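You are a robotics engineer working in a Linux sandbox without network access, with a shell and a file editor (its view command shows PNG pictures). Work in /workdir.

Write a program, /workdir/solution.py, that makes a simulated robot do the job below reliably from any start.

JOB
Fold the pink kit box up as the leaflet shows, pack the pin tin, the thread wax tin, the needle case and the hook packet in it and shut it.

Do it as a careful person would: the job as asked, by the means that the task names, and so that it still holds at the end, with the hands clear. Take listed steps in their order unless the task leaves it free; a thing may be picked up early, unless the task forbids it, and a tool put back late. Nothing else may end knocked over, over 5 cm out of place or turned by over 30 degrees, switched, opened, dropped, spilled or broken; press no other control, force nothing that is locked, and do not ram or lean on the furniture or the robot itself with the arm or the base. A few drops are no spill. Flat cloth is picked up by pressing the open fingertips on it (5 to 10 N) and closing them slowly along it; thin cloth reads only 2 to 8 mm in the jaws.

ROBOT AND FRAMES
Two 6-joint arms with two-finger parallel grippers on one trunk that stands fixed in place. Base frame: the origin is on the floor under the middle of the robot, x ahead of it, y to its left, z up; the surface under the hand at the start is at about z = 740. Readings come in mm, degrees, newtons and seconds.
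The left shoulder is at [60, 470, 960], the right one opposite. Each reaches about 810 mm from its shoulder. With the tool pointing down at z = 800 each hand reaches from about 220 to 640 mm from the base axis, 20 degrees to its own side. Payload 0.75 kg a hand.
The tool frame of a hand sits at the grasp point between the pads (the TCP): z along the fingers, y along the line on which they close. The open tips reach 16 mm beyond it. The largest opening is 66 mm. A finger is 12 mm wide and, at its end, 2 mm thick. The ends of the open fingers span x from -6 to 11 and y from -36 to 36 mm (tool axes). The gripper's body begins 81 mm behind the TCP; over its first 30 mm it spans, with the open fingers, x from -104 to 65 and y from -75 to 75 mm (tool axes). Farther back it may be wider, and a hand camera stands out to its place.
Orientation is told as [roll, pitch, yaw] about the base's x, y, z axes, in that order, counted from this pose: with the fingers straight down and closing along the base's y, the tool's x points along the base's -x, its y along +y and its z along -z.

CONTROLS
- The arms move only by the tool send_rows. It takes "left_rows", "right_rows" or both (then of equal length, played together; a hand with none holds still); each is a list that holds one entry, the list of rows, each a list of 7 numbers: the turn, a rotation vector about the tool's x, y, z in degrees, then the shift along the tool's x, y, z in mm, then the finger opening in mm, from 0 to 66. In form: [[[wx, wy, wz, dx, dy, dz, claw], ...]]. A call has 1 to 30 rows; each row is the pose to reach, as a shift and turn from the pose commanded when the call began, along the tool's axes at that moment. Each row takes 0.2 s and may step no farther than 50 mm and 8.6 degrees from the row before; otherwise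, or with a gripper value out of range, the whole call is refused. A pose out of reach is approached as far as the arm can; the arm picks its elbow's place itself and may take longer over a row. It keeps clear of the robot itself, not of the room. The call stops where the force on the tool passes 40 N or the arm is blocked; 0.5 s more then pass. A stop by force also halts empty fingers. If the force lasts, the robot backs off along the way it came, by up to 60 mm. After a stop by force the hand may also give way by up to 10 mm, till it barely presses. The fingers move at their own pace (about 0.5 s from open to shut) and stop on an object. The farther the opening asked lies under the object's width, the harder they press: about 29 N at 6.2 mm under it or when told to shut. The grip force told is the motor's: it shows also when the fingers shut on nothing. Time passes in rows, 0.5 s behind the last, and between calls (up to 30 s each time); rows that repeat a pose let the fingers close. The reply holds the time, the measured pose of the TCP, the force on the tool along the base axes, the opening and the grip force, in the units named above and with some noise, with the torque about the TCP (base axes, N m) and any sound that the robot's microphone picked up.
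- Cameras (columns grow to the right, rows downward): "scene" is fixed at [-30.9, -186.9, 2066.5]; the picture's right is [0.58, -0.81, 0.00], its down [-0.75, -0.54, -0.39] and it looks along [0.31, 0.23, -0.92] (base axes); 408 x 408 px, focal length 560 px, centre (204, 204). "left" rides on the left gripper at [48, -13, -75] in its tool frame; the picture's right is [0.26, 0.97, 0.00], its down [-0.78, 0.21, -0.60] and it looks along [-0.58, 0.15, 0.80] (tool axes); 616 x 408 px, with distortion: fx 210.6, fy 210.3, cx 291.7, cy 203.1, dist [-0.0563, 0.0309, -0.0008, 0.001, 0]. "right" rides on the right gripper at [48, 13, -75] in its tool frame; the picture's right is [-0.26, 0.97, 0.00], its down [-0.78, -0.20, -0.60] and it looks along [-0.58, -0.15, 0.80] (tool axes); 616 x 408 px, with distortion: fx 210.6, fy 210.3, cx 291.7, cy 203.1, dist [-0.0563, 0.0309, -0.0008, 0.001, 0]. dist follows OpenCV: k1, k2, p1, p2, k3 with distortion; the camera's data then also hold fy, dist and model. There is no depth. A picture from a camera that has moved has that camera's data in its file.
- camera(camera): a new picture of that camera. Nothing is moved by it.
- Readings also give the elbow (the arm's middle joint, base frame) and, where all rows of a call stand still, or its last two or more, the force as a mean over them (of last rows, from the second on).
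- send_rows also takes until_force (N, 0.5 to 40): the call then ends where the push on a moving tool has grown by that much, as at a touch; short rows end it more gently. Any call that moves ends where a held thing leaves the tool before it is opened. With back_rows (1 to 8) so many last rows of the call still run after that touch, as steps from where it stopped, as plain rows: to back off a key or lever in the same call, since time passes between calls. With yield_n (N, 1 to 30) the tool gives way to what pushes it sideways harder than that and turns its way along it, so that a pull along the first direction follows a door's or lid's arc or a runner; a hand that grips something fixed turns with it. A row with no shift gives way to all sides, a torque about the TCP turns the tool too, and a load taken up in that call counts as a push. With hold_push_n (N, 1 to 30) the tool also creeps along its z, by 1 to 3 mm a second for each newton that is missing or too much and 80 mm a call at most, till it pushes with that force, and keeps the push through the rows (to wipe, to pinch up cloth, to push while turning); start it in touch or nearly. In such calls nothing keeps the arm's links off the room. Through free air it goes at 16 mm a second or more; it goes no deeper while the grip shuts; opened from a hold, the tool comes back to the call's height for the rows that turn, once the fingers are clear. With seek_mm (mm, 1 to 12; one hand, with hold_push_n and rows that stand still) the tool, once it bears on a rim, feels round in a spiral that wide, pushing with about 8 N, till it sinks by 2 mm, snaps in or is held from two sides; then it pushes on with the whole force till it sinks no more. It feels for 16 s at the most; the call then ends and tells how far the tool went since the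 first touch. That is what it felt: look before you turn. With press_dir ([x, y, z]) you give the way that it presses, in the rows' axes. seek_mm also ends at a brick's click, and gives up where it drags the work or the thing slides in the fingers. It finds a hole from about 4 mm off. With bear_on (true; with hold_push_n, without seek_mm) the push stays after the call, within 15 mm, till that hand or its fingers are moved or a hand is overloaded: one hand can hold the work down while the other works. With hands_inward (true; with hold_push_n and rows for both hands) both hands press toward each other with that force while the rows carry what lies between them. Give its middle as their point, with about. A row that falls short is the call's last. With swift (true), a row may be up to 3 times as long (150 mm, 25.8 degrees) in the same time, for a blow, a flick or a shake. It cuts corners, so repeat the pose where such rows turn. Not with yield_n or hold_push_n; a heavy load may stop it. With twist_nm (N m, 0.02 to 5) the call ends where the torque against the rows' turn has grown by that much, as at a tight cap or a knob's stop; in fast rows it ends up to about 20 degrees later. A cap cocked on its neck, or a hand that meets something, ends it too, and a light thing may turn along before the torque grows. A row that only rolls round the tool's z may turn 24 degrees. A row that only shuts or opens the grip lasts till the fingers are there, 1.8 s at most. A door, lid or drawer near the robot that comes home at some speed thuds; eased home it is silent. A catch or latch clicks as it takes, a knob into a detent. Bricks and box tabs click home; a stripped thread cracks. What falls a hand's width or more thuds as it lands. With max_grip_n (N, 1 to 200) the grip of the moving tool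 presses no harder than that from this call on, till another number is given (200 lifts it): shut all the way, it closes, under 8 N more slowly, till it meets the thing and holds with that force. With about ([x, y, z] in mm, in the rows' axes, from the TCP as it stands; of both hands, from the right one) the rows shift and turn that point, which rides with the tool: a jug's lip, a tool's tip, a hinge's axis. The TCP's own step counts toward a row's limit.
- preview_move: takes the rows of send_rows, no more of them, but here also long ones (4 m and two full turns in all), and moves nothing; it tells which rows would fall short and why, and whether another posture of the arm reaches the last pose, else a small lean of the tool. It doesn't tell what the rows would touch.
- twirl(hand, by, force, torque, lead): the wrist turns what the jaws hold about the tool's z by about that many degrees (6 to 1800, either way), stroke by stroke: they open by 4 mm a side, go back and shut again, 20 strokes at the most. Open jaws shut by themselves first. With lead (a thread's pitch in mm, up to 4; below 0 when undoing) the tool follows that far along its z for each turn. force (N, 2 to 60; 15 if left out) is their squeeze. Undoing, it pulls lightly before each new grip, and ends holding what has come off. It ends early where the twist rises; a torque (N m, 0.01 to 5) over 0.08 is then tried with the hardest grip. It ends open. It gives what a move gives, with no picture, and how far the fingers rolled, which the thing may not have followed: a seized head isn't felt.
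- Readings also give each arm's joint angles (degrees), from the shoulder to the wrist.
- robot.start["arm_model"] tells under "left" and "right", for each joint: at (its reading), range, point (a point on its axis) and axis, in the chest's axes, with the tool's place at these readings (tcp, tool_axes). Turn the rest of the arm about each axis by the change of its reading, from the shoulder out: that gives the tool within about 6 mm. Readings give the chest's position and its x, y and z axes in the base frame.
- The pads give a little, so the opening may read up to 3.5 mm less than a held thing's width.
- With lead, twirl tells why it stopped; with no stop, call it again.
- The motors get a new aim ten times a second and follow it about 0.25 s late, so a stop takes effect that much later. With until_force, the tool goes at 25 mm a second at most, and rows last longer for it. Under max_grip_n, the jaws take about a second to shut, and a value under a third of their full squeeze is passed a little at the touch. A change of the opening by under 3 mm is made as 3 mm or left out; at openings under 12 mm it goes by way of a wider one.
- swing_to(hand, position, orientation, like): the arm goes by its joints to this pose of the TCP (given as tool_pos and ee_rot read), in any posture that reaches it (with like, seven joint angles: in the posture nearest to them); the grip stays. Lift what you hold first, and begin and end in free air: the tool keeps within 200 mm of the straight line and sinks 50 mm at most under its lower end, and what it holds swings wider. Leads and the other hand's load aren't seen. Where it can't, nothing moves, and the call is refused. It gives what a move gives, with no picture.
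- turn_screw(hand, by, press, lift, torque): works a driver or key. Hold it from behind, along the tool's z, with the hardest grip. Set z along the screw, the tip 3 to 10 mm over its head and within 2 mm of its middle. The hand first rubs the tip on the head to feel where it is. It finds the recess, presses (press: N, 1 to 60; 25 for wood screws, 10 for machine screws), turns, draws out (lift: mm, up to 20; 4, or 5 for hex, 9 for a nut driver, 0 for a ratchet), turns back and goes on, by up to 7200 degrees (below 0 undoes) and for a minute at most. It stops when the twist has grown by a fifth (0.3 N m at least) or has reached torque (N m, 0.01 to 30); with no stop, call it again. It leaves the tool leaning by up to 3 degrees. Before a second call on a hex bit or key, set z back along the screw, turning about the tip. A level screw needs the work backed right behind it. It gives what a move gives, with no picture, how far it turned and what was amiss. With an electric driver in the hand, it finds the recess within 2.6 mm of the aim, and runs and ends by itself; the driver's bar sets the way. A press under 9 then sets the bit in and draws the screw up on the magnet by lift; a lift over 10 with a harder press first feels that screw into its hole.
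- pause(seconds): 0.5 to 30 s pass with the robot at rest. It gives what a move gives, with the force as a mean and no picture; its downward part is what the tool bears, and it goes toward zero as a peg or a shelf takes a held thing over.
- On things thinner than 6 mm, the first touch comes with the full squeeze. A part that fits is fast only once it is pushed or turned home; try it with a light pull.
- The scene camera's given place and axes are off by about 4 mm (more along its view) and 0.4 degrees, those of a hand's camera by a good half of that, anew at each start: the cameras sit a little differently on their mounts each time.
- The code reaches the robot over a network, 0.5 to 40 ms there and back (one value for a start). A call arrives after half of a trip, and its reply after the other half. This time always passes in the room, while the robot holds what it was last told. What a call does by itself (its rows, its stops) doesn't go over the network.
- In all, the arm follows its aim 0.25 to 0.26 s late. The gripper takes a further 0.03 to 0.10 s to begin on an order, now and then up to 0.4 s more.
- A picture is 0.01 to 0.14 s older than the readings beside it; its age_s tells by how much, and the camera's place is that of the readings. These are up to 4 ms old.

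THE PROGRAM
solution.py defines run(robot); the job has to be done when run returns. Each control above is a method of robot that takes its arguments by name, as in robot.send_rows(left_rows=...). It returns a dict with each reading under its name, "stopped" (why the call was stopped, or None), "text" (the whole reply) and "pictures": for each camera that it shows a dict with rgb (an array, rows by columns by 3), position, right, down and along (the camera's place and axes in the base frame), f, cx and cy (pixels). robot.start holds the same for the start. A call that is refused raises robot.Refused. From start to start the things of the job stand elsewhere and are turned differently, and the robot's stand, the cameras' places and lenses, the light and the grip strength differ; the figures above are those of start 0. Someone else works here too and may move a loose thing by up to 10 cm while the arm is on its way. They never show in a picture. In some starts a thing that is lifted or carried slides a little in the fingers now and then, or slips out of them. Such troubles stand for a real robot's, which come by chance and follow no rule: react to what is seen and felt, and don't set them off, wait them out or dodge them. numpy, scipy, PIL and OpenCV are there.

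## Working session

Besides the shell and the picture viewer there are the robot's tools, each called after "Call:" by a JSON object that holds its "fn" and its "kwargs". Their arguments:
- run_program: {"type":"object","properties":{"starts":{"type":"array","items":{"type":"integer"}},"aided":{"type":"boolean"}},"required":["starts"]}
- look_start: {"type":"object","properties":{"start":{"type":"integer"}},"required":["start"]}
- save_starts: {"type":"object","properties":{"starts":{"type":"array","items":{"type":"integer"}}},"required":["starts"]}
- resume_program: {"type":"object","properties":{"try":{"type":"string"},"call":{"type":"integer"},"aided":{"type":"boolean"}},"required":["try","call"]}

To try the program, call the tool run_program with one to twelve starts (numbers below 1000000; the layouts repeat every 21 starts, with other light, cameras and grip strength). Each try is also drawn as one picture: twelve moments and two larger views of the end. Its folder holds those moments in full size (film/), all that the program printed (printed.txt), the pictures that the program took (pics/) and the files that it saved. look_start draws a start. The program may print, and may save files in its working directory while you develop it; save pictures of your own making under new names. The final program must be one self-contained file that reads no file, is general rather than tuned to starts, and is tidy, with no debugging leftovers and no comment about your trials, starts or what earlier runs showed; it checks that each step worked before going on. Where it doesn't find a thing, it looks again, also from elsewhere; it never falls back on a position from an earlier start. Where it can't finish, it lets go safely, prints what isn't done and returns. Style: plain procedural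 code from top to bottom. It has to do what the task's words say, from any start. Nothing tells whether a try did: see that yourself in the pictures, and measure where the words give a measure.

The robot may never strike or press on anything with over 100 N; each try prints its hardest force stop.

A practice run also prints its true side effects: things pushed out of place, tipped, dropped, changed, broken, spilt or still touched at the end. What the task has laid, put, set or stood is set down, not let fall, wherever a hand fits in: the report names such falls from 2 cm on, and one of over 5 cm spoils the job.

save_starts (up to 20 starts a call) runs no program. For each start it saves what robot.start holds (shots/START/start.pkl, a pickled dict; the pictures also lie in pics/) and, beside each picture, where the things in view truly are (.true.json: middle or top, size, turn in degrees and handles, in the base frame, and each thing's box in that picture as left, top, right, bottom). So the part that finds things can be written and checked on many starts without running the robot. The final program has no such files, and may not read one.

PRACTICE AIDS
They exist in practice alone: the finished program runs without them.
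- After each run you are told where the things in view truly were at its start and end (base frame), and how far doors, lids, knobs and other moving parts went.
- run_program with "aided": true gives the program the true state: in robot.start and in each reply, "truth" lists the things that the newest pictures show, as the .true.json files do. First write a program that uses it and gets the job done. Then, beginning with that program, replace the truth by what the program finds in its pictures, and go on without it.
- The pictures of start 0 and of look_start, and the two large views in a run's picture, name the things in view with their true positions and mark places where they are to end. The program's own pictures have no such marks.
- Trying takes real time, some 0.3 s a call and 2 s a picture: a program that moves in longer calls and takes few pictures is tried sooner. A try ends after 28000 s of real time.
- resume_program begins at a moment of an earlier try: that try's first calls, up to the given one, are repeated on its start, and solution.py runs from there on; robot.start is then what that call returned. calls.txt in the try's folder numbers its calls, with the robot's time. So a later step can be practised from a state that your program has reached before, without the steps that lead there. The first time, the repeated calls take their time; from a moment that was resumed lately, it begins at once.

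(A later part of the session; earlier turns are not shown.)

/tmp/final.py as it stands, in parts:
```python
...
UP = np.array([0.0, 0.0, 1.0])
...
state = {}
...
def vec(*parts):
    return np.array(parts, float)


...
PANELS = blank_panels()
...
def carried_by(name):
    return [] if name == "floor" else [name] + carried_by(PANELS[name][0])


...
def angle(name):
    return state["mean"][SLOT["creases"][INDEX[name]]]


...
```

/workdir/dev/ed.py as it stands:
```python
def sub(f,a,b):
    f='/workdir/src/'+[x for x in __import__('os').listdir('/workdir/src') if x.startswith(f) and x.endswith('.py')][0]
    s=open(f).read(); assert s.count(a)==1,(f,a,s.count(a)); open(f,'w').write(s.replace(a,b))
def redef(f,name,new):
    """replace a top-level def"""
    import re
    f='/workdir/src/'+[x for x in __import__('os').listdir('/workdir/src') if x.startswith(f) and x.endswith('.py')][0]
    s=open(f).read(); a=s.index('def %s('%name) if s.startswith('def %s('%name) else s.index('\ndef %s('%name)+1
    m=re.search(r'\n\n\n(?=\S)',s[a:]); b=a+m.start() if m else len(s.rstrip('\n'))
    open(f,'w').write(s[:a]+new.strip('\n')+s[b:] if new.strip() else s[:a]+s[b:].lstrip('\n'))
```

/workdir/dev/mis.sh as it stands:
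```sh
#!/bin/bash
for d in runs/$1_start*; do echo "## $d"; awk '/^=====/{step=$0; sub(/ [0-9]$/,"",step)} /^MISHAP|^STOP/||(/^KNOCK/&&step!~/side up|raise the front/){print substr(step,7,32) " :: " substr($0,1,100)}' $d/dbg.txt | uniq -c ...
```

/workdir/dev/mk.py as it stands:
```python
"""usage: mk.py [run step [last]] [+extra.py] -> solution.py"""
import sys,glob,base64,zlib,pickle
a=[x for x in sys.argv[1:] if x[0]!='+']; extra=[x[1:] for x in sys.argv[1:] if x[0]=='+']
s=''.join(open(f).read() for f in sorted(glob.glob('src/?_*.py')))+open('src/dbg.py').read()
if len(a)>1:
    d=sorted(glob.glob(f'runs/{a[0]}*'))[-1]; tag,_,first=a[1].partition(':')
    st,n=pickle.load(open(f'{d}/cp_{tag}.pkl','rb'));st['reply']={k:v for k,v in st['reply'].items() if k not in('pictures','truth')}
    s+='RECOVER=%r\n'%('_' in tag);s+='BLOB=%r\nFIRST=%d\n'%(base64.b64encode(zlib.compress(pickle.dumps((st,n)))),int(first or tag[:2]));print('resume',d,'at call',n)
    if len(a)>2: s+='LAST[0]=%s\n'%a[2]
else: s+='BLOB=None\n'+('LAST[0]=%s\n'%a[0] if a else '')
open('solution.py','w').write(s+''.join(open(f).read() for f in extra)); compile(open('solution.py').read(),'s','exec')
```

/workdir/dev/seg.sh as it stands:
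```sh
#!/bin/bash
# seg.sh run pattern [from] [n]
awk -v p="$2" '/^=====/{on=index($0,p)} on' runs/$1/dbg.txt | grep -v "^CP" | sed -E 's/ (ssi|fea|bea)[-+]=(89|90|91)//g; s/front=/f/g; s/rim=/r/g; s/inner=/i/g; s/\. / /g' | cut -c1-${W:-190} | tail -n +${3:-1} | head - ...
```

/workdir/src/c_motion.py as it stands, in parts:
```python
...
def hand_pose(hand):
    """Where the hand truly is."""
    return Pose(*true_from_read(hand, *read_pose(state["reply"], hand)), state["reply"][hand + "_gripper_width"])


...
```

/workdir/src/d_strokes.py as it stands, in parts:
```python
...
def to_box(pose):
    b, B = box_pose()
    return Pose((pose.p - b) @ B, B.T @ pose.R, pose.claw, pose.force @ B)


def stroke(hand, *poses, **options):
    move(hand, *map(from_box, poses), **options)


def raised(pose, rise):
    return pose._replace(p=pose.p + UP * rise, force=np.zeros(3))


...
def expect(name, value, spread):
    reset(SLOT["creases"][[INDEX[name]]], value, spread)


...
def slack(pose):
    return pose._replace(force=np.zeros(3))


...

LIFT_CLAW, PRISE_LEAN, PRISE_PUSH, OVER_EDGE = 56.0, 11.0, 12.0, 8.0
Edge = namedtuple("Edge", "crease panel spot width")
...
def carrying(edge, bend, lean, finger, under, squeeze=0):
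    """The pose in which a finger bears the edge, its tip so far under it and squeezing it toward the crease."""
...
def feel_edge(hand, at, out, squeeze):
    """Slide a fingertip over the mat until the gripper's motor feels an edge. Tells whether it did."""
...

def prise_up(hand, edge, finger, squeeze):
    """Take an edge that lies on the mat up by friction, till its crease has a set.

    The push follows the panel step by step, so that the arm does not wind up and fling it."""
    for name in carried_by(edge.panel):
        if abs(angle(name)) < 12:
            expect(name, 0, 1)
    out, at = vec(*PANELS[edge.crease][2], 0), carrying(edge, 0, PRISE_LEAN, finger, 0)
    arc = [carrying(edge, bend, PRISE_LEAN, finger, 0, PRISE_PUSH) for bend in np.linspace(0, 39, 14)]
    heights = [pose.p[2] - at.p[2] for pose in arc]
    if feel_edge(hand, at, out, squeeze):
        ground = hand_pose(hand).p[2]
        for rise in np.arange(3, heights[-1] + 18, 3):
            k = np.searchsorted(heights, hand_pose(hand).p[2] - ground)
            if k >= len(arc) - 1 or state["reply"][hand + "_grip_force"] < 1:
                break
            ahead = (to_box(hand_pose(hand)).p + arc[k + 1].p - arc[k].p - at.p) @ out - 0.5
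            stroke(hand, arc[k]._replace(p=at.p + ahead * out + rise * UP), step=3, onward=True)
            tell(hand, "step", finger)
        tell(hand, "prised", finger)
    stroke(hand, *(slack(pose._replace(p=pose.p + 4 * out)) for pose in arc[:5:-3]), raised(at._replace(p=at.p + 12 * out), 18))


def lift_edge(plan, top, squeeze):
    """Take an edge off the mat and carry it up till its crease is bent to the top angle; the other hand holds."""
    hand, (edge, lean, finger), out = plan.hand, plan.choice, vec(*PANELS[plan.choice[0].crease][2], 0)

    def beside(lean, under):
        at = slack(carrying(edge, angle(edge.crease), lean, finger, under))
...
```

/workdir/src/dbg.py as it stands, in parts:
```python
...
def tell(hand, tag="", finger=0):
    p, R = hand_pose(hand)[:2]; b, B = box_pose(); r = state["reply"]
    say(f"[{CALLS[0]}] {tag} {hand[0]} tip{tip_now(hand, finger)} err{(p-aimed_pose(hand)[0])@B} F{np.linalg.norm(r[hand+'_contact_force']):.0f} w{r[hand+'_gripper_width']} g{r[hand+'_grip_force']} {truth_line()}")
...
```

Call:
{"fn": "resume_program", "kwargs": {"try": "093_start46", "call": 239, "aided": true}}

```text
start 46: the program ran to its end; ended at 1288 s after 459 calls; force stops 0; side effects: none; picture: runs/096_start46/film.png
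truly, at the start (base frame, mm): pink kit box middle [392.0, -108.0, 741.0], turned -177.0 degrees; pin tin middle [544.0, 319.0, 757.0], turned -87.0 degrees; pink kit box inside top [392.0, -109.0, 743.0], turned -177.0 degrees; thread wax tin middle [548.0, 239.0, 757.0], turned -87.0 degrees; needle case middle [471.0, 275.0, 757.0], turned -83.0 degrees; hook packet middle [398.0, 271.0, 757.0], turned -92.0 degrees; pink kit box front wall middle [386.0, -12.0, 741.0], turned to -0.0 degrees (shut 90.0, open 0.0); pink kit box wall top middle [385.0, 15.0, 741.0], turned to -0.0 degrees (shut 90.0, open 0.0); pink kit box inner wall middle [383.0, 42.0, 741.0], turned to -0.0 degrees (shut 90.0, open 0.0); pink kit box right front ear middle [266.0, -17.0, 741.0], turned to -0.0 degrees (shut 90.0, open 0.0); pink kit box right side middle [271.0, -115.0, 741.0], turned to 0.0 degrees (shut 90.0, open 0.0); pink kit box left front ear middle [507.0, -4.0, 741.0], turned to -0.0 degrees (shut 90.0, open 0.0); pink kit box back wall middle [397.0, -203.0, 741.0], turned to -0.0 degrees (shut 90.0, open 0.0); pink kit box left side middle [512.0, -101.0, 741.0], turned to 0.0 degrees (shut 90.0, open 0.0); pink kit box right back ear middle [277.0, -210.0, 741.0], turned to 0.0 degrees (shut 90.0, open 0.0); notions board middle [476.0, 275.0, 744.0], turned -87.0 degrees
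truly, at the end (base frame, mm): pink kit box inside top [369.0, 36.0, 743.0], turned -123.0 degrees; notions board middle [476.0, 275.0, 744.0], turned -87.0 degrees; pink kit box wall top middle [309.0, 74.0, 789.0], turned to 91.6 degrees (shut 90.0, open 0.0); pink kit box left side middle [419.0, 118.0, 766.0], turned to 90.9 degrees (shut 90.0, open 0.0); pink kit box front wall middle [307.0, 76.0, 766.0], turned to 89.4 degrees (shut 90.0, open 0.0); pink kit box inner wall middle [313.0, 72.0, 766.0], turned to 87.5 degrees (shut 90.0, open 0.0); pink kit box lid flap middle [316.0, 69.0, 765.0], turned to 85.1 degrees (shut 90.0, open 0.0); pink kit box right side middle [316.0, -44.0, 766.0], turned to 91.6 degrees (shut 90.0, open 0.0); pink kit box right back ear middle [388.0, -58.0, 765.0], turned to 89.5 degrees (shut 90.0, open 0.0); pink kit box lid middle [373.0, 33.0, 787.0], turned to 94.6 degrees (shut 90.0, open 0.0)
truly, parts that move: pink kit box front wall turns from 90 (shut) to 0 (open) degrees: -0 at the start, -2.7 to 90.7 on the way, 89.4 at the end; pink kit box wall top turns from 90 (shut) to 0 (open) degrees: -0 at the start, -0 to 92.3 on the way, 91.6 at the end; pink kit box inner wall turns from 90 (shut) to 0 (open) degrees: -0 at the start, -0 to 123.9 on the way, 87.5 at the end; pink kit box right front ear turns from 90 (shut) to 0 (open) degrees: -0 at the start, -13.9 to 141.4 on the way, 89.6 at the end; pink kit box right side turns from 90 (shut) to 0 (open) degrees: 0 at the start, 0 to 141.2 on the way, 91.6 at the end; pink kit box left front ear turns from 90 (shut) to 0 (open) degrees: -0 at the start, -4.5 to 140.7 on the way, 89.6 at the end; pink kit box back wall turns from 90 (shut) to 0 (open) degrees: -0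 at the start, -1 to 91 on the way, 87.5 at the end; pink kit box left side turns from 90 (shut) to 0 (open) degrees: 0 at the start, 0 to 136.7 on the way, 90.9 at the end
```

```bash
cd /workdir; ls runs | tail -3; tail -5 solution.py; grep -n "LAST\[" solution.py; W=170 dev/seg.sh 096_start46 "bend the wall" 1 30; dev/mis.sh 096
```

```text
095_start2104
095_start2107
096_start46
    bending([top_keys()[-1], (15, 80, 3), (30, 63, 0)])
    expect_front(30, 60, 4, 0.15)
    let_go(plan.hand)
    tell(plan.hand, "free")
    look(plan.hand)
2418:    if STEP[0] == LAST[0]: checkpoint("next step"); raise Trouble("dev stop")
2435:LAST[0]=7
===== bend the wall top over 0
search (np.float64(8.604135450233997), array([390., -36., 161.]))
PLAN 25/25 l (('side', 1), ((124, 0), array([-1., 0.]), -1))
[245] look left 0.90/136 EST [389.8 -32.9 167.] f47 r9 i15 ssi-=81 fea-=81 ssi+=82 fea+=83 TRUE (392,-32,2,167) f47 r19 i1 fea-=81 ssi+=80 fea+=81
[251] look left 0.86/82 EST [389.6 -36.5 161.9] f47 r8 i15 ssi-=81 fea-=81 ssi+=82 fea+=83 TRUE (391,-36,2,161) f47 r19 i1 fea-=81 ssi+=82 fea+=81
PLAN 2/8 l ((35, -146), array([-0.3, 1.]), -1)
[253] look left 0.98/291 EST [389.6 -36.8 162.] f48 r10 i11 ssi-=80 fea-=81 ssi+=82 fea+=83 TRUE (391,-36,2,161) f47 r19 i1 ssi-=78 fea-=81 ssi+=82 fea+=81
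[255] taken l tip[35.8 -114.8 57.7] err[0.4 -0.2 -0.6] F12 w1.8 g33.2 (392,-35,2,161) f46 r21 i2 ssi-=78 fea-=81 ssi+=82 fea+=81
[256] key (8, 62, 5) l tip[35.3 -130.3 27.6] err[0.4 0.8 -0.9] F10 w1.8 g32.5 (392,-36,3,162,t1) f8 r47 i15 ssi-=78 fea-=81 ssi+=82 fea+=81
[257] key (0, 82, 10) l tip[36.5 -128.8 23.6] err[1.4 -1.3 0.2] F22 w2.0 g33.3 (393,-34,2,162) r50 i30 ssi-=78 fea-=81 ssi+=82 fea+=81
[258] key (0, 108.0, 10) l tip[36.3 -119.5 22.6] err[1.2 -1.8 -0.4] F20 w1.8 g33.3 (393,-34,2,162) r42 i64 ssi-=78 fea-=81 ssi+=82 fea+=81
[259] held l tip[36.4 -119.3 21.9] err[1.3 -1.4 -1.1] F18 w1.8 g33.5 (393,-34,2,162) r38 i70 ssi-=78 fea-=81 ssi+=82 fea+=81
[260] key (15, 80, 3) l tip[39.5 -121.4 29.1] err[4.2 -1 -8.2] F15 w1.8 g32.5 (389,-35,2,162) f7 r34 i55 ssi-=78 fea-=81 ssi+=82 fea+=81
[261] key (30, 63, 0) l tip[37.9 -115.9 41.3] err[2.7 -0.3 -8.2] F3 w1.8 g32.7 (388,-39,2,161) f20 r28 i45 ssi-=78 fea-=81 ssi+=82 fea+=81
[263] free l tip[54 -112.8 97.9] err[3.2 -0.3 -8.7] F9 w29.8 g0.0 (388,-39,2,161) f20 r23 i38 ssi-=78 fea-=81 ssi+=82 fea+=81
[264] look left 0.75/192 EST [387.6 -38.4 162.2] f26 r8 i48 ssi-=80 fea-=81 ssi+=82 fea+=83 TRUE (388,-39,2,161) f20 r23 i38 ssi-=78 fea-=81 ssi+=82 fea+=81
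===== bend the wall top over 1
find_box scene True floor [(452, 0.99)] 360 [389.4 -44 161.3] f25 r7 i48 ssi-=80 fea-=81 ssi+=82 fea+=83 TRUE (388,-39,2,161) i38 fea+=81
thing notions board 1.34 [477 266 740.] 3.0 TRUE [476.0, 275.0, 744.0] -87.0
thing pin tin 0.36 [456 -431 740.] 0 TRUE [544.0, 319.0, 757.0] -87.0
thing thread wax tin 0.37 [459 -434 740.] 0 TRUE [548.0, 239.0, 757.0] -87.0
thing needle case 0.87 [462 256 748.] 114.0 TRUE [471.0, 275.0, 757.0] -83.0
thing hook packet 1.84 [400 265 748.] 88.5 TRUE [398.0, 271.0, 757.0] -92.0
search (5.394052508412457, array([390., -18., 168.]))
search (21.422342228431063, array([390., 18., 168.]))
PLAN 23/25 l (('side', 1), ((124, -40), array([-1., 0.]), -1))
[270] look left 0.83/125 EST [387.5 -40.4 161.8] f21 r10 i50 ssi-=79 fea-=81 ssi+=82 fea+=83 TRUE (388,-39,2,161) f20 r23 i38 ssi-=78 fea-=81 ssi+=82 fea+=81
[276] look left 0.89/207 EST [389.9 16.6 167.4] f21 r13 i47 ssi-=79 fea-=80 ssi+=81 fea+=83 TRUE (390,17,2,167) f20 r23 i38 ssi-=78 fea-=81 ssi+=81 fea+=81
PLAN 18/21 l ((0, -146), array([-0.3, 1.]), -1)
[278] look left 0.98/119 EST [389.5 16.5 167.2] f22 r13 i46 ssi-=79 fea-=80 ssi+=81 fea+=82 TRUE (390,17,2,167) f20 r23 i38 ssi-=78 fea-=81 ssi+=81 fea+=81
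## runs/096_start46
 2 click the inner wall down :: MISHAP the wall top did not close over the ears
 1 fold the back wall up :: KNOCK [464] right back ear 92.7 -> 100.9
 1 fold the back wall up :: KNOCK [465] right back ear 100.9 -> 88.0
```

```bash
cd /workdir && W=150 dev/seg.sh 096_start46 "bend the wall top over 1" 12 12; W=150 dev/seg.sh 096_start46 "click the inner" 1 200 | grep -v "^thing\|^search" | cut -c1-150 | head -75
```

```text
[276] look left 0.89/207 EST [389.9 16.6 167.4] f21 r13 i47 ssi-=79 fea-=80 ssi+=81 fea+=83 TRUE (390,17,2,167) f20 r23 i38 ssi-=78 fea-=81 ssi+=81 fe
PLAN 18/21 l ((0, -146), array([-0.3, 1.]), -1)
[278] look left 0.98/119 EST [389.5 16.5 167.2] f22 r13 i46 ssi-=79 fea-=80 ssi+=81 fea+=82 TRUE (390,17,2,167) f20 r23 i38 ssi-=78 fea-=81 ssi+=81 fe
[280] taken l tip[-2.2 -123.7 41.7] err[-2.2 0.8 1.3] F13 w1.8 g32.7 (391,17,2,167) f20 r23 i38 ssi-=78 fea-=81 ssi+=81 fea+=81
[281] key (8, 62, 5) l tip[1.8 -132.7 23.7] err[1.7 -0.2 -2.2] F7 w1.8 g32.7 (385,19,2,166) f2 r24 i44 ssi-=78 fea-=81 ssi+=81 fea+=81
[282] key (0, 82, 10) l tip[2 -130.1 22.7] err[2 -1 2.6] F27 w1.8 g32.9 (386,20,2,166) r21 i60 ssi-=78 fea-=81 ssi+=81 fea+=81
[283] key (0, 108.0, 10) l tip[1.6 -119.7 22.4] err[1.5 0.3 3.3] F24 w1.8 g33.1 (386,20,2,166) r24 i83 ssi-=78 fea-=81 ssi+=81 fea+=81
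[284] held l tip[1.4 -118.9 22.1] err[1.4 1.2 3.] F23 w1.8 g32.7 (386,20,2,166) r24 i84 ssi-=78 fea-=81 ssi+=81 fea+=81
[285] key (15, 80, 3) l tip[2.5 -122.8 28.8] err[2.3 -0.1 -5.7] F15 w1.8 g33.2 (386,19,2,167) f5 r27 i63 ssi-=78 fea-=81 ssi+=81 fea+=81
[286] key (30, 63, 0) l tip[2.1 -118.5 42.4] err[2 -0.8 -5.2] F6 w1.8 g33.3 (386,17,2,167) f20 r25 i49 ssi-=78 fea-=81 ssi+=81 fea+=81
[288] free l tip[16.6 -116.4 100.1] err[0.9 -1.6 -4.5] F8 w29.8 g0.1 (386,17,2,167) f20 r24 i47 ssi-=78 fea-=81 ssi+=81 fea+=81
[289] look left 0.72/61 EST [387.3 16.6 166.5] f29 r9 i51 ssi-=79 fea-=80 ssi+=82 fea+=82 TRUE (386,17,2,167) f20 r24 i47 ssi-=78 fea-=81 ssi+=81 fea+
===== click the inner wall down 0
PLAN 21/21 r (('side', 1), ((124, 0), array([-1., 0.]), -1))
[293] look right 0.91/393 EST [385.9 15.8 166.5] f28 r8 i54 ssi-=79 fea-=80 bea-=88 ssi+=82 fea+=82 bea+=88 TRUE (386,17,2,167) f20 r24 i47 fea-=81 be
[299] look right 0.91/459 EST [395.7 24.1 202.4] f27 r8 i54 ssi-=79 fea-=80 bea-=88 ssi+=82 fea+=81 bea+=88 TRUE (397,25,2,-158) f20 r24 i47 fea-=81 b
PLAN 8/8 l (-1, -1) hold ((122, 15), array([-1., 0.]), -1)
[301] look right 0.92/508 EST [395.4 24.3 202.3] f27 r8 i55 ssi-=79 fea-=80 bea-=88 ssi+=82 fea+=81 bea+=88 TRUE (397,25,2,-158) f20 r24 i47 fea-=81 b
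[305] look right 0.94/162 EST [397.3 25.4 202.1] f26 r8 i56 ssi-=79 fea-=80 bea-=88 fea+=81 bea+=88 TRUE (399,26,1,-158) f19 r24 i47 fea-=81 bea-=88 f
[307] look left 0.88/501 EST [397.3 25.8 202.1] f24 r7 i59 ssi-=80 fea-=81 bea-=88 fea+=82 bea+=88 TRUE (400,26,1,-158) f18 r24 i47 ssi-=78 fea-=81 fe
[309] key 1 l tip[-51.5 -125.9 45.4] err[-0.3 -1.7 -3.] F16 w65.6 g0.6 (400,26,1,-158) f20 r24 i48 ssi-=78 fea-=81 fea+=82 bea+=88
[310] key 2 l tip[-52 -86.5 66.7] err[-0.3 -3.7 -4.1] F20 w65.6 g0.4 (400,26,1,-158) f42 r31 i61 ssi-=78 fea-=81 bea-=88 fea+=86 bea+=88
[311] key 3 l tip[-52.2 -61.2 60.5] err[-0.4 -2.9 -3.7] F25 w65.8 g0.5 (400,26,1,-158) f59 r36 i68 ssi-=78 fea-=84 bea-=88 fea+=88 bea+=88
[312] key 4 l tip[-51.3 -55.3 58.4] err[0.5 -2.1 -3.] F24 w52.0 g0.7 (400,26,1,-158) f59 r37 i72 ssi-=92 bea-=88 fea+=88 bea+=88
[313] key 5 l tip[-51.5 -47.3 48.7] err[-0.1 -3.9 -4.5] F22 w49.4 g0.1 (399,26,1,-158) f61 r42 i79 fea-=88 bea-=88 bea+=88
[314] key 6 l tip[-51.9 -45.6 48.2] err[-0.2 0.7 5.7] F19 w46.6 g1.0 (399,26,1,-158) f62 r42 i79 fea-=88 bea-=88 fea+=97 bea+=88
[315] key 7 l tip[-51.7 -45.9 47.6] err[0.3 7.7 13.5] F20 w46.0 g0.1 (399,26,1,-158) f63 r40 i82 bea-=88 fea+=97 bea+=88
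[316] key 8 l tip[-53.4 -47.3 48.2] err[-1.2 6.7 12.9] F19 w61.8 g0.1 (399,26,1,-158) f62 r40 i82 fea-=88 bea-=88 fea+=94 bea+=88
[317] key 9 l tip[-56.2 -49 48.] err[-3.7 5.2 12.7] F17 w61.8 g0.1 (399,26,1,-158) f63 r40 i82 bea-=88 fea+=94 bea+=88
[318] key 10 l tip[-58.8 -52.3 47.1] err[-6.8 1.8 11.3] F13 w37.4 g8.8 (399,26,1,-158) f65 r28 i94 bea-=88 fea+=97 bea+=88
[319] key 11 l tip[-59.3 -52.2 46.6] err[-7.2 -1 10.2] F29 w34.8 g33.2 (399,26,1,-158) f68 r13 i108 bea-=88 fea+=97 bea+=88
[321] shut l tip[-59.1 -52.1 47.] err[-7 -3.2 5.8] F12 w34.2 g32.8 (399,26,2,-158) f69 r12 i110 fea-=92 bea-=88 fea+=98 bea+=88
[322] upright l tip[-59.5 -46.6 44.3] err[-7.1 3.3 13.8] F27 w35.6 g32.8 (399,25,1,-158) f76 r9 i112 ssi-=92 fea-=99 bea-=88 ssi+=92 fea+=101 bea+=88
MISHAP the wall top did not close over the ears
===== click the inner wall down 1
find_box scene True floor [(559, 0.99)] 472 [400.2 20.8 201.7] f37 r28 i79 ssi-=81 fea-=81 bea-=88 ssi+=84 fea+=82 bea+=88 TRUE (400,25,2,-158) f38 r1
PLAN 25/25 l (('side', 1), ((124, 0), array([-1., 0.]), 1))
[337] look left 0.96/398 EST [397.8 23.4 202.2] f37 r29 i80 ssi-=81 fea-=81 bea-=88 ssi+=83 fea+=82 bea+=88 TRUE (400,25,2,-158) f38 r18 i65 fea-=81 b
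[343] look left 0.94/652 EST [383.6 36.3 202.9] f37 r30 i80 ssi-=81 fea-=80 bea-=88 ssi+=83 fea+=81 bea+=88 TRUE (387,37,2,-158) f38 r18 i65 fea-=81 b
PLAN 8/9 l (-1, -1) hold ((122, 25), array([-1., 0.]), 1)
[346] look right 0.88/208 EST [384.4 36.8 203.] f37 r30 i80 ssi-=81 fea-=81 bea-=88 ssi+=83 fea+=81 bea+=88 TRUE (387,37,2,-158) f38 r18 i65 bea-=88 s
[350] look right 0.94/233 EST [386 36.7 203.2] f37 r30 i80 ssi-=81 fea-=81 bea-=88 fea+=81 bea+=88 TRUE (388,39,2,-157) f37 r18 i65 bea-=88 fea+=85 be
[352] look left 0.96/362 EST [386.3 37.3 203.1] f36 r26 i85 ssi-=82 fea-=80 bea-=88 fea+=81 bea+=88 TRUE (388,39,1,-157) f37 r18 i65 ssi-=80 fea-=81 f
[354] key 1 l tip[-111.8 -68.5 31.6] err[-1.6 -3.6 -2.3] F17 w62.0 g0.6 (389,37,1,-158) f71 r16 i65 ssi-=78 fea-=84 bea+=88
[355] key 2 l tip[-101.9 -63 30.4] err[-4 -4.5 -3.7] F18 w48.8 g0.3 (390,35,2,-159) f80 r16 i65 bea+=88
[356] key 3 l tip[-106.4 -54.8 33.4] err[0.9 -3.3 -6.9] F5 w60.0 g1.4 (390,34,1,-159) f81 r16 i65 ssi-=84 fea-=88 bea-=88 bea+=88
[357] key 4 l tip[-108.9 -53 61.3] err[-4 -2.3 -3.9] F13 w62.4 g0.0 (391,34,1,-160) f81 r16 i65 ssi-=80 fea-=88 bea-=88 bea+=88
[358] key 5 l tip[-95 -33.6 61.5] err[-10.9 -4.6 -3.9] F18 w60.2 g1.7 (389,35,5,-159,t2) f87 r21 i69 back=1 ssi-=80 bea-=88 ssi+=92 bea+=88
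[359] key 6 l tip[-86.3 -37.4 63.3] err[-32.2 -7.1 5.3] F18 w43.8 g0.1 (381,39,7,-156,t3) f90 r22 i68 back=1 ssi-=80 fea-=93 bea-=88 ssi+=92 bea+=88
[360] key 7 l tip[-86.2 -46 43.8] err[-32.7 -10.2 4.1] F23 w36.8 g12.6 (377,40,1,-154) f90 r12 i93 ssi-=80 bea-=88 ssi+=92 bea+=88
[361] key 8 l tip[-86 -48.1 42.9] err[-32.6 -4.4 12.8] F27 w34.6 g17.9 (377,40,1,-154) f91 r12 i93 ssi-=80 bea-=88 ssi+=92 bea+=88
[362] key 9 l tip[-82.5 -56 43.8] err[-29.3 -1.8 14.5] F24 w26.4 g4.7 (374,43,1,-152) f90 r14 i90 ssi-=80 bea-=88 ssi+=92 bea+=88
[364] shut l tip[-80.8 -64.5 47.7] err[-28.1 -0.6 13.7] F22 w0.0 g22.4 (372,45,1,-151) f91 r23 i76 ssi-=80 fea-=93 bea-=88 ssi+=92 bea+=88
[365] upright l tip[-80.6 -65.5 47.5] err[-27.9 1.8 17.8] F23 w0.0 g22.4 (371,45,1,-151) f91 r24 i74 ssi-=81 fea-=93 bea-=88 ssi+=92 bea+=88
MISHAP the wall top did not close over the ears
===== click the inner wall down 2
find_box scene True floor [(468, 0.97)] 435 [377.2 38.8 204.8] f51 r30 i79 ssi-=81 fea-=80 bea-=88 ssi+=83 fea+=81 bea+=88 TRUE (377,41,2,-155) f52 r1
PLAN 0/11 l (-1, -1) hold ((122, 15), array([-1 , -0.3]), -1)
[380] look right 0.96/358 EST [374.7 40.3 205.5] f50 r30 i79 ssi-=80 fea-=80 ssi+=83 fea+=81 bea+=88 TRUE (377,41,2,-155) f52 r17 i58 bea-=88 ssi+=82 
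[384] look right 1.00/30 EST [375.2 41.7 205.4] f51 r-2 i74 ssi-=80 fea-=80 fea+=81 bea+=88 TRUE (377,43,1,-155) f51 r17 i58 fea-=81 bea-=88 fea+=87 b
[386] look left 0.97/376 EST [376 41.1 205.4] f53 r-1 i73 ssi-=80 fea-=80 fea+=81 bea+=88 TRUE (377,42,1,-155) f51 r17 i58 ssi-=79 fea-=81 fea+=88 bea
[388] key 1 l tip[-51.7 -92.8 64.7] err[-0.5 -1.3 -1.7] F14 w65.6 g0.1 (378,43,1,-155) f51 r17 i59 ssi-=79 fea-=81 fea+=88 bea+=88
[389] key 2 l tip[-52.7 -83.2 65.7] err[-1 -2.7 -3.5] F17 w65.6 g0.2 (378,42,1,-155) f56 r18 i66 ssi-=79 fea-=81 bea-=88 fea+=88 bea+=88
[390] key 3 l tip[-52.9 -62.5 58.2] err[-1 -4.4 -5.9] F19 w65.6 g0.5 (378,42,1,-155) f71 r22 i76 ssi-=78 fea-=85 bea-=88 bea+=88
[391] key 4 l tip[-51.7 -55.7 57.4] err[0.3 -2.4 -4.] F20 w51.6 g0.6 (378,42,1,-155) f72 r23 i79 ssi-=92 bea-=88 bea+=88
[392] key 5 l tip[-51.9 -46.9 44.9] err[-0.4 -3.8 -8.5] F20 w48.8 g1.0 (378,42,1,-155) f75 r29 i95 bea-=88 bea+=88
[393] key 6 l tip[-51.9 -44.8 43.6] err[0 1.4 0.9] F19 w45.8 g0.6 (378,42,1,-155) f75 r29 i96 ssi-=92 bea-=88 bea+=88
[394] key 7 l tip[-51.6 -44.8 42.6] err[0.5 8.7 8.4] F14 w45.6 g0.2 (378,42,1,-155) f76 r26 i99 ssi-=92 bea-=88 bea+=88
[395] key 8 l tip[-52.5 -47.1 42.8] err[0.2 6.8 7.4] F22 w60.6 g0.2 (377,44,1,-154) f77 r26 i100 ssi-=92 bea-=88 bea+=88
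[396] key 9 l tip[-55.1 -48.4 42.2] err[-3.1 4.9 6.8] F16 w64.0 g0.7 (377,44,1,-154) f77 r26 i100 ssi-=92 bea-=88 bea+=88
[397] key 10 l tip[-55.5 -51.3 40.6] err[-3.4 3.2 5.1] F13 w36.4 g2.2 (377,44,1,-154) f79 r26 i102 ssi-=92 bea-=88 bea+=88
[398] key 11 l tip[-55.6 -53.9 38.9] err[-3.4 0.2 4.1] F22 w28.6 g31.8 (376,45,1,-153) f82 r8 i121 ssi-=92 bea-=88 bea+=88
[400] shut l tip[-55.5 -55.4 39.1] err[-3.4 -2.4 -0.2] F5 w25.2 g26.8 (376,44,1,-154) f84 r8 i124 ssi-=92 bea-=88 bea+=88
[401] upright l tip[-56 -66.3 29.2] err[-3.9 -2.2 -0.8] F19 w8.4 g31.5 (377,44,1,-154) f91 r53 i124 bea-=88 bea+=88
[408] settle l tip[-56.3 -71.4 28.7] err[0 -0 -0.1] F21 w8.0 g30.1 (378,42,2,-155) f91 r59 i121 bea-=88
PLAN 16/12 r [40 -68] l36
[411] look right 0.98/344 EST [376.2 40.9 205.5] f90 r58 i122 bea+=88 TRUE (378,42,3,-155) f91 r59 i121 bea-=88 bea+=88
[413] look right 0.93/358 EST [375.2 40.1 205.5] f90 r58 i122 bea+=88 TRUE (378,42,3,-155) f91 r59 i121 bea-=88 bea+=88
[414] landed r tip[41.1 -68.5 54.5] err[0.6 -0.1 0.2] F13 w0.0 g25.2 (379,42,3,-155,t1) f91 r59 i121 bea-=88 bea+=88
[415] bears r tip[41.2 -68.6 54.2] err[0 -0 -0.3] F22 w0.0 g25.4 (379,42,3,-155,t1) f91 r59 i121 bea-=88 bea+=88
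[416] lean -6 l tip[-58.5 -64.1 27.7] err[0.7 0.3 -2.2] F17 w8.8 g33.1 (378,42,1,-155) f90 r67 i113 bea-=88 bea+=88
[417] lean -12 l tip[-58.5 -64.2 26.3] err[0.7 0.6 -2.8] F18 w10.6 g32.8 (378,42,1,-155) f90 r77 i104 bea-=88 ssi+=92 bea+=88
[418] heard: click, click
[418] lean -18 l tip[-58.6 -63.9 24.7] err[0.6 0.8 -3.7] F21 w13.0 g33.3 (378,42,1,-155) f90 r80 i100 bea-=88 ssi+=92 bea+=88
[419] lean -24 l tip[-58.4 -64.1 22.7] err[0.8 0.4 -4.8] F23 w15.6 g32.9 (378,42,1,-155) f90 r80 i100 bea-=88 ssi+=92 bea+=88
[420] pressed r tip[42.1 -67 52.] err[0.5 0.2 0.5] F11 w0.0 g25.9 (378,42,1,-155) f90 r81 i100 bea-=88 ssi+=92 bea+=88
[422] upright l tip[-58.4 -63.9 26.3] err[0.9 -1 -4.3] F7 w8.8 g12.7 (378,42,1,-155) f90 r80 i100 bea-=88 ssi+=92 bea+=88
```

```bash
cd /workdir && for r in 093_start46 095_start2102 093_start42; do W=120 dev/seg.sh $r "raise the front" 1 60 | grep "push\|step\|prised" | sed -E 's/ (ssi|fea|bea)[-+]=[-0-9]+//g' | cut -c1-110; echo; done
```

```text
[214] push 0 l tip[0.4 -175.8 -1.3] err[-0.2 -4.7 -1.4] F24 w56.2 g2.9 (392,-31,1,167)
[215] push 11.0 l tip[0.3 -171.8 -1.] err[-0 4 -0.6] F15 w56.8 g4.8 (392,-31,1,167)
[216] push 13.0 l tip[0.3 -171.5 -1.] err[-0.2 0.5 -0.5] F26 w57.4 g6.6 (392,-31,1,167)
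[217] push 15.0 l tip[0.2 -171.1 -1.3] err[-0.4 0.7 -0.7] F33 w58.0 g8.8 (392,-31,1,167)
[218] step l tip[0.1 -171.3 0.5] err[-0.6 -0.7 -2.] F20 w58.0 g7.8 (392,-32,1,167) f1
[219] step l tip[0.1 -171.1 1.] err[-0.6 -0.9 -4.6] F20 w57.8 g7.7 (392,-32,1,167) f1
[220] step l tip[0.4 -170.9 1.8] err[-0.3 -0.9 -6.8] F19 w57.6 g7.1 (392,-32,1,167) f2
[221] step l tip[0.5 -170.8 2.9] err[-0.3 -0.9 -8.7] F16 w57.6 g7.0 (392,-32,1,167) f2
[222] step l tip[0.8 -170.5 6.2] err[-0 -0.8 -8.4] F15 w57.6 g7.0 (392,-32,1,167) f3 r1 i1 fea+=
[223] step l tip[0.7 -170.3 9.5] err[-0.2 -1.3 -8.1] F17 w57.6 g7.2 (392,-32,1,167) f3 r3 i3 fea
[224] step l tip[0.7 -169.5 12.9] err[-0.2 -1.2 -7.6] F15 w57.6 g6.9 (392,-32,1,167) f3 r5 i5 fe
[225] step l tip[0.6 -168.7 15.6] err[-0.2 -1.4 -8.] F18 w57.6 g6.9 (392,-32,1,167) f3 r7 i7 fea
[226] step l tip[0.7 -167.1 20.3] err[-0.1 -0.7 -6.3] F16 w57.6 g6.1 (392,-32,1,167) f3 r10 i9 f
[227] step l tip[0.5 -165.7 23.4] err[-0.2 -0.7 -6.1] F17 w57.4 g6.4 (392,-33,1,167) f3 r12 i11 
[228] step l tip[0.7 -164.5 25.9] err[0.1 -0.4 -6.6] F16 w57.6 g6.7 (392,-33,1,167) f3 r14 i13 f
[229] step l tip[0.8 -162.3 29.2] err[0.1 0.2 -6.2] F17 w57.4 g6.2 (392,-33,1,167) f3 r16 i15 fe
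[230] step l tip[1.7 -156.7 32.7] err[1.2 3.3 -5.7] F12 w56.8 g4.9 (392,-33,1,167) f4 r26 i15 fe
[231] step l tip[7.8 -142.5 36.] err[7.4 11.5 -5.3] F13 w56.2 g2.4 (392,-33,1,167) f14 r29 i13 f
[232] step l tip[9 -129.3 37.9] err[8.4 11.1 -6.6] F20 w56.2 g2.3 (392,-33,1,167) f14 r44 i13 fe
[232] prised l tip[9 -129.3 37.9] err[8.4 11.1 -6.6] F20 w56.2 g2.3 (392,-33,1,167) f14 r44 i13 

[254] push 0 l tip[-1.7 -174.9 -1.] err[-2.2 -4 -1.2] F21 w56.0 g2.1 (383,-31,1,169)
[255] push 11.0 l tip[-1 -172.4 -1.2] err[-1.4 3.1 -1.] F14 w57.5 g6.0 (383,-31,1,169)
[256] push 13.0 l tip[-1.1 -172.2 -1.3] err[-1.7 1.2 -0.7] F32 w59.8 g8.7 (383,-31,1,169)
[257] step l tip[-1 -171.9 -1.] err[-1.6 -0.6 -3.6] F19 w59.0 g7.2 (383,-31,1,169)
[258] step l tip[-1.1 -171.8 0.1] err[-1.7 -0.8 -5.5] F19 w59.2 g7.2 (383,-31,1,169) f1
[259] step l tip[-0.9 -171.9 1.] err[-1.5 -1.2 -7.6] F17 w59.0 g7.0 (383,-31,1,169) f2
[260] step l tip[-0.9 -171.5 4.7] err[-1.6 -0.6 -6.9] F16 w59.2 g7.2 (383,-31,1,169) f3 r1 fea+=
[261] step l tip[-0.9 -171.3 8.] err[-1.7 -1.3 -6.6] F16 w59.2 g7.5 (383,-32,1,169) f3 r3 i2 fea
[262] step l tip[-0.7 -170.8 11.] err[-1.6 -1 -6.5] F19 w59.2 g7.2 (383,-32,1,169) f3 r5 i4 fea+
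[263] step l tip[-0.9 -170.1 13.3] err[-1.7 -1.2 -7.2] F18 w59.2 g7.2 (383,-32,1,169) f3 r6 i6 f
[264] step l tip[-0.9 -168.9 18.2] err[-1.7 -1.2 -5.3] F17 w59.2 g7.4 (383,-32,1,169) f3 r9 i8 f
[265] step l tip[-1 -167.5 21.4] err[-1.9 -0.5 -5.1] F18 w59.2 g7.3 (383,-32,1,169) f3 r11 i11 f
[266] step l tip[-1 -164.3 26.1] err[-1.8 1.1 -3.4] F16 w59.0 g6.5 (382,-32,1,169) f2 r16 i15 fe
[267] step l tip[5.1 -147.6 30.9] err[4.7 13.8 -1.4] F10 w57.2 g2.9 (382,-32,1,169) f13 r24 i13 
[268] step l tip[6.8 -130.4 32.3] err[6.5 14.8 -2.8] F18 w57.0 g2.1 (382,-32,1,169) f27 r23 i12 
[269] step l tip[9 -112.3 34.] err[8.7 15.9 -4.3] F19 w56.8 g1.4 (382,-32,1,169) f40 r21 i9 fea+
[270] step l tip[8.7 -96.8 37.7] err[8.4 13.5 -3.6] F21 w57.0 g1.9 (382,-32,1,169) f59 r12 i2 fe
[270] prised l tip[8.7 -96.8 37.7] err[8.4 13.5 -3.6] F21 w57.0 g1.9 (382,-32,1,169) f59 r12 i2 

[233] push 0 r tip[-0.8 -180 -0.4] err[-0.5 -7.6 -0.7] F39 w58.3 g7.6 (386,-127,1,-25)
[234] push 11.0 r tip[2.1 -170.3 0.2] err[1.9 7.9 0.9] F8 w56.5 g2.1 (386,-127,1,-25)
[235] push 13.0 r tip[2.6 -170 -0.3] err[2.7 1.3 0.3] F28 w58.0 g6.5 (386,-127,1,-25)
[236] push 15.0 r tip[2.6 -169.5 -0.3] err[2.8 0.7 0.2] F33 w58.3 g8.4 (386,-127,1,-25)
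[237] step r tip[2.4 -169.4 0.1] err[2.5 -0.4 -2.6] F21 w58.0 g6.9 (386,-127,1,-25)
[238] step r tip[2.4 -169.4 1.9] err[2.4 -0.8 -3.8] F21 w58.3 g7.0 (386,-126,1,-25) f1
[239] step r tip[2.1 -169.2 5.6] err[2 -0.9 -3.1] F22 w58.3 g7.8 (386,-126,1,-25) f3 r1
[240] step r tip[2 -168.8 8.4] err[2 -1 -3.3] F22 w58.3 g7.6 (386,-126,1,-25) f3 r2 i2
[241] step r tip[2.1 -168.1 11.8] err[2.1 -0.9 -2.9] F23 w58.3 g8.1 (386,-126,1,-25) f3 r4 i4 fe
[242] step r tip[1.9 -167.5 14.7] err[1.9 -1.3 -2.9] F21 w58.3 g8.0 (386,-126,1,-25) f3 r6 i6 fe
[243] step r tip[2.1 -165.8 18.5] err[2.1 -0.6 -2.2] F22 w58.3 g8.1 (386,-126,1,-25) f1 r10 i10 
[244] step r tip[1.9 -163.6 23.3] err[2 0.3 -0.4] F20 w58.3 g7.8 (386,-126,1,-25) r14 i14
[245] step r tip[1.7 -162.1 25.4] err[1.7 -0.1 -1.2] F21 w58.3 g7.7 (386,-126,1,-25) r15 i16 fea
[246] step r tip[1.9 -159.1 30.3] err[2 1.1 0.8] F22 w58.3 g7.0 (386,-126,1,-25) r16 i24
[247] step r tip[1.6 -155.9 33.3] err[1.7 1 0.7] F21 w58.0 g6.8 (386,-126,1,-25) r16 i29
[248] step r tip[1.7 -150.7 38.1] err[1.8 2.8 2.7] F19 w57.6 g6.2 (386,-126,1,-25) r14 i39 fea+=
[248] prised r tip[1.7 -150.7 38.1] err[1.8 2.8 2.7] F19 w57.6 g6.2 (386,-126,1,-25) r14 i39 fea
```

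```bash
cd /workdir && sed -n 60,150p src/c_motion.py; sed -n 95,119p src/dbg.py | cut -c1-220
```

```text
    tips = [p + R @ TIP for p, R in (forward(hand, q + step) for step in np.vstack([np.zeros(6), np.eye(6) / 100]))]
    return np.degrees(np.degrees((tips[1:] - tips[0]) @ force / 10) / STIFFNESS)


def between(a, b, step, degrees):
    """Evenly spaced poses from a (left out) to b."""
    swing = rotvec(a.R.T @ b.R)
    n = int(np.ceil(max(1e-6, np.linalg.norm(b.p - a.p) / step, np.linalg.norm(swing) / degrees,
                        np.linalg.norm(b.force - a.force) / 4)))
    return [Pose(a.p + (b.p - a.p) * k, a.R @ turn(swing * k), a.claw + (b.claw - a.claw) * k,
                 a.force + (b.force - a.force) * k) for k in np.arange(1, n + 1) / n]


def send(tracks, onward=False, **options):
    """Play tracks of (joint readings, opening, force) for one hand or both.

    Onward, the joints are led the way of their places alone, however the force changes meanwhile."""
    rows = {hand: [Pose(*state["command", hand], state["claw", hand])] for hand in tracks}
    last = {hand: state["aim", hand] + give(hand, state["aim", hand], state["force", hand]) for hand in tracks}
    for k in range(max(map(len, tracks.values()))):
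        steps = {}
        for hand, track in tracks.items():
            q, claw, force = track[min(k, len(track) - 1)]
            going = q - state["aim", hand]
            state["aim", hand], state["claw", hand], state["force", hand] = q, float(np.clip(claw, 0, 66)), force
            state["strained", hand] |= force.any()
            q = q + give(hand, q, force)
            going, last[hand] = going if onward else q - last[hand], q
            state["lead", hand] = np.clip(state["lead", hand] + 12 * going, -FRICTION, FRICTION)
            target = Pose(*forward(hand, q + state["lead", hand] - state["bias", hand]), state["claw", hand])
            steps[hand] = between(rows[hand][-1], target, 48, 8.4)
        for hand, poses in steps.items():
            rows[hand] += poses + poses[-1:] * (max(map(len, steps.values())) - len(poses))
    for hand in tracks:
        reset(SLOT[hand, "play"], 0, PLAY)
    play({hand: rows[hand][1:] for hand in tracks}, options)


def play(rows, options):
    """Send rows of read poses; card that merely slides out from between open fingers does not end the move."""
    while any(rows.values()):
        arguments, done = {}, 30
        for hand in rows:
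            (p, R), part = state["command", hand], rows[hand][:done]
            arguments[hand + "_rows"] = [[np.r_[rotvec(R.T @ row.R), (row.p - p) @ R, np.clip(row.claw, 0, 66)].tolist()
                                          for row in part]]
            state["command", hand] = part[-1][:2]
        reply = state["reply"] = state["robot"].send_rows(**arguments, **options)
        state["clicks"] += "".join(re.findall(r"heard.*", reply["text"])).count("click")
        slid = re.search(r"row (\d+).*left the tool", reply["stopped"] or "")
        short = re.search(r"out of reach.*?row (\d+)", reply["text"])
        if slid and len(rows) == 1 and part[int(slid[1]) - 1].claw > 3:
            done = int(slid[1])
            state["command", hand] = read_pose(reply, hand)
            rows[hand][done:done] = between(Pose(*state["command", hand], part[done - 1].claw), part[done - 1], 48, 8.4)
        elif reply["stopped"] or short:
            for hand in {*rows, *re.findall(r"(left|right) hand", reply["stopped"] or "")}:
                restart_command(hand)
                state["strained", hand] = True
                if not reply["stopped"]:
                    state["command", hand] = rows[hand][int(short[1]) - 1][:2]
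            raise Mishap(reply["stopped"] or "the arm fell short")
        rows = {hand: rows[hand][done:] for hand in rows}


def renew_command(hand):
    """Rows count from the arm's last command, which may creep under strain: state it anew, in free air."""
    p, R = state["command", hand]
    orientation = Rotation.from_matrix(R @ np.diag([-1.0, 1.0, -1.0])).as_euler("xyz", degrees=True)
    with suppress(state["robot"].Refused):
        state["reply"] = state["robot"].swing_to(hand=hand, position=p.tolist(), orientation=orientation.tolist(),
                                                 like=state["reply"][hand + "_joint angles"])
        state["strained", hand] = False


def line_track(hand, poses, step, degrees=4):
    last, track = aimed_pose(hand), []
    for pose in poses:
        track += [(joints_for(hand, at), at.claw, at.force) for at in between(last, pose, step, degrees)]
        last = pose
    return track


def move(hand, *poses, step=10, degrees=4, **options):
    """Move along straight lines."""
    send({hand: line_track(hand, poses, step, degrees)}, **options)


def glide(hand, *poses):
    """Move along straight lines through free air, and learn by how much the arm ends off its aim."""
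    move(hand, *poses)
def carry_out(step):
    QUIET[:] = [n for n in NAMES if n not in step.worked and not (step.worked and PANELS[step.worked[0]][0] == n)] if "inner" not in step.worked else [n for n in NAMES if n[0] in ("back ear", "wing") or n in ("flap",)]
    if "home" in step.what: QUIET[:] = [n for n in NAMES if n not in ("rim", "inner", "front")]
    if "click" in step.what: QUIET[:] = [n for n in NAMES if n[0] == "wing" or n in ("flap",)]
    if "shut" in step.what: QUIET[:] = [n for n in NAMES if n[0] in ("front ear",)]
    DEPTH[0] += 1
    WATCH[:] = [n for n in NAMES[1:] if n not in step.worked and not (n[0] == "side" and "ear" in step.what) and not (n[0] in ("side", "front ear") and "click" in step.what) and not (n[0] == "wing" and "shut" in step.wha
    try: _carry_out(step)
    finally: DEPTH[0] -= 1
    if DEPTH[0]: return
    QUIET[:] = []; say("DONE", step.what, "EST", est_line(), "TRUE", truth_line()); STEP[0] += 1
    if STEP[0] == LAST[0]: checkpoint("next step"); raise Trouble("dev stop")
LAST = [99]; DEPTH = [0]
_run = run
def run(robot):
    if BLOB is None: return _run(Spy(robot))
    restore(robot, BLOB); STEP[0] = FIRST
    try:
        if "right" not in state: state["right"] = False
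        if RECOVER: recover(job_steps(state["right"])[FIRST].worked)
        for step in job_steps(state["right"])[FIRST:]: carry_out(step)
    except (Trouble, Mishap) as e: say("STOP", e); print("STOP", e)
    free_hands(); peek("scene")
_job_steps = job_steps
def job_steps(right): state["right"] = right; return _job_steps(right)
```

```bash
cd /workdir && cat > /tmp/e1.py <<'EOF'
exec(open('dev/ed.py').read())
redef('d_','prise_up','''def prise_up(hand, edge, finger, squeeze):
    """Take an edge that lies on the mat up by friction, till its crease has a set.

    The push follows the panel step by step, so that the arm does not wind up and fling it. Where several
    creases could give, a push that is kept hard holds the others on the mat and picks the outermost."""
    for name in carried_by(edge.panel):
        if abs(angle(name)) < 12:
            expect(name, 0, 1)
    out, at = vec(*PANELS[edge.crease][2], 0), carrying(edge, 0, PRISE_LEAN, finger, 0)
    bends, push = np.linspace(0, 39, 14), PRISE_PUSH
    arc = [carrying(edge, bend, PRISE_LEAN, finger, 0) for bend in bends]
    heights = [pose.p[2] - at.p[2] for pose in arc]
    if feel_edge(hand, at, out, squeeze):
        ground = hand_pose(hand).p[2]
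        for rise in np.arange(3, heights[-1] + 18, 3):
            height, felt = hand_pose(hand).p[2] - ground, state["reply"][hand + "_grip_force"]
            k = np.searchsorted(heights, height)
            if k >= len(arc) - 1 or felt < 1:
                break
            if edge.crease != edge.panel:
                push += np.clip(HARD_SQUEEZE - felt, -1, 1.5) if height < 27 else -2
            ahead = (to_box(hand_pose(hand)).p + arc[k + 1].p - arc[k].p - at.p) @ out - 0.5
            pose = carrying(edge, bends[k], PRISE_LEAN, finger, 0, push)
            stroke(hand, pose._replace(p=at.p + ahead * out + rise * UP), step=3, onward=True)
            tell(hand, f"step {push:.1f}", finger)
        tell(hand, "prised", finger)
    stroke(hand, *(slack(pose._replace(p=pose.p + 4 * out)) for pose in arc[:5:-3]), raised(at._replace(p=at.p + 12 * out), 18))
''')
sub('d_','LIFT_CLAW, PRISE_LEAN, PRISE_PUSH, OVER_EDGE = 56.0, 11.0, 12.0, 8.0','LIFT_CLAW, PRISE_LEAN, PRISE_PUSH, HARD_SQUEEZE, OVER_EDGE = 56.0, 11.0, 12.0, 10.0, 8.0')
EOF
python3 /tmp/e1.py; cat > dev/x_front.py <<'EOF'

_job_steps2 = job_steps
def job_steps(right): return _job_steps2(right)[6:8]
EOF
python3 dev/mk.py +dev/x_front.py
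```

```text
(no output)
```

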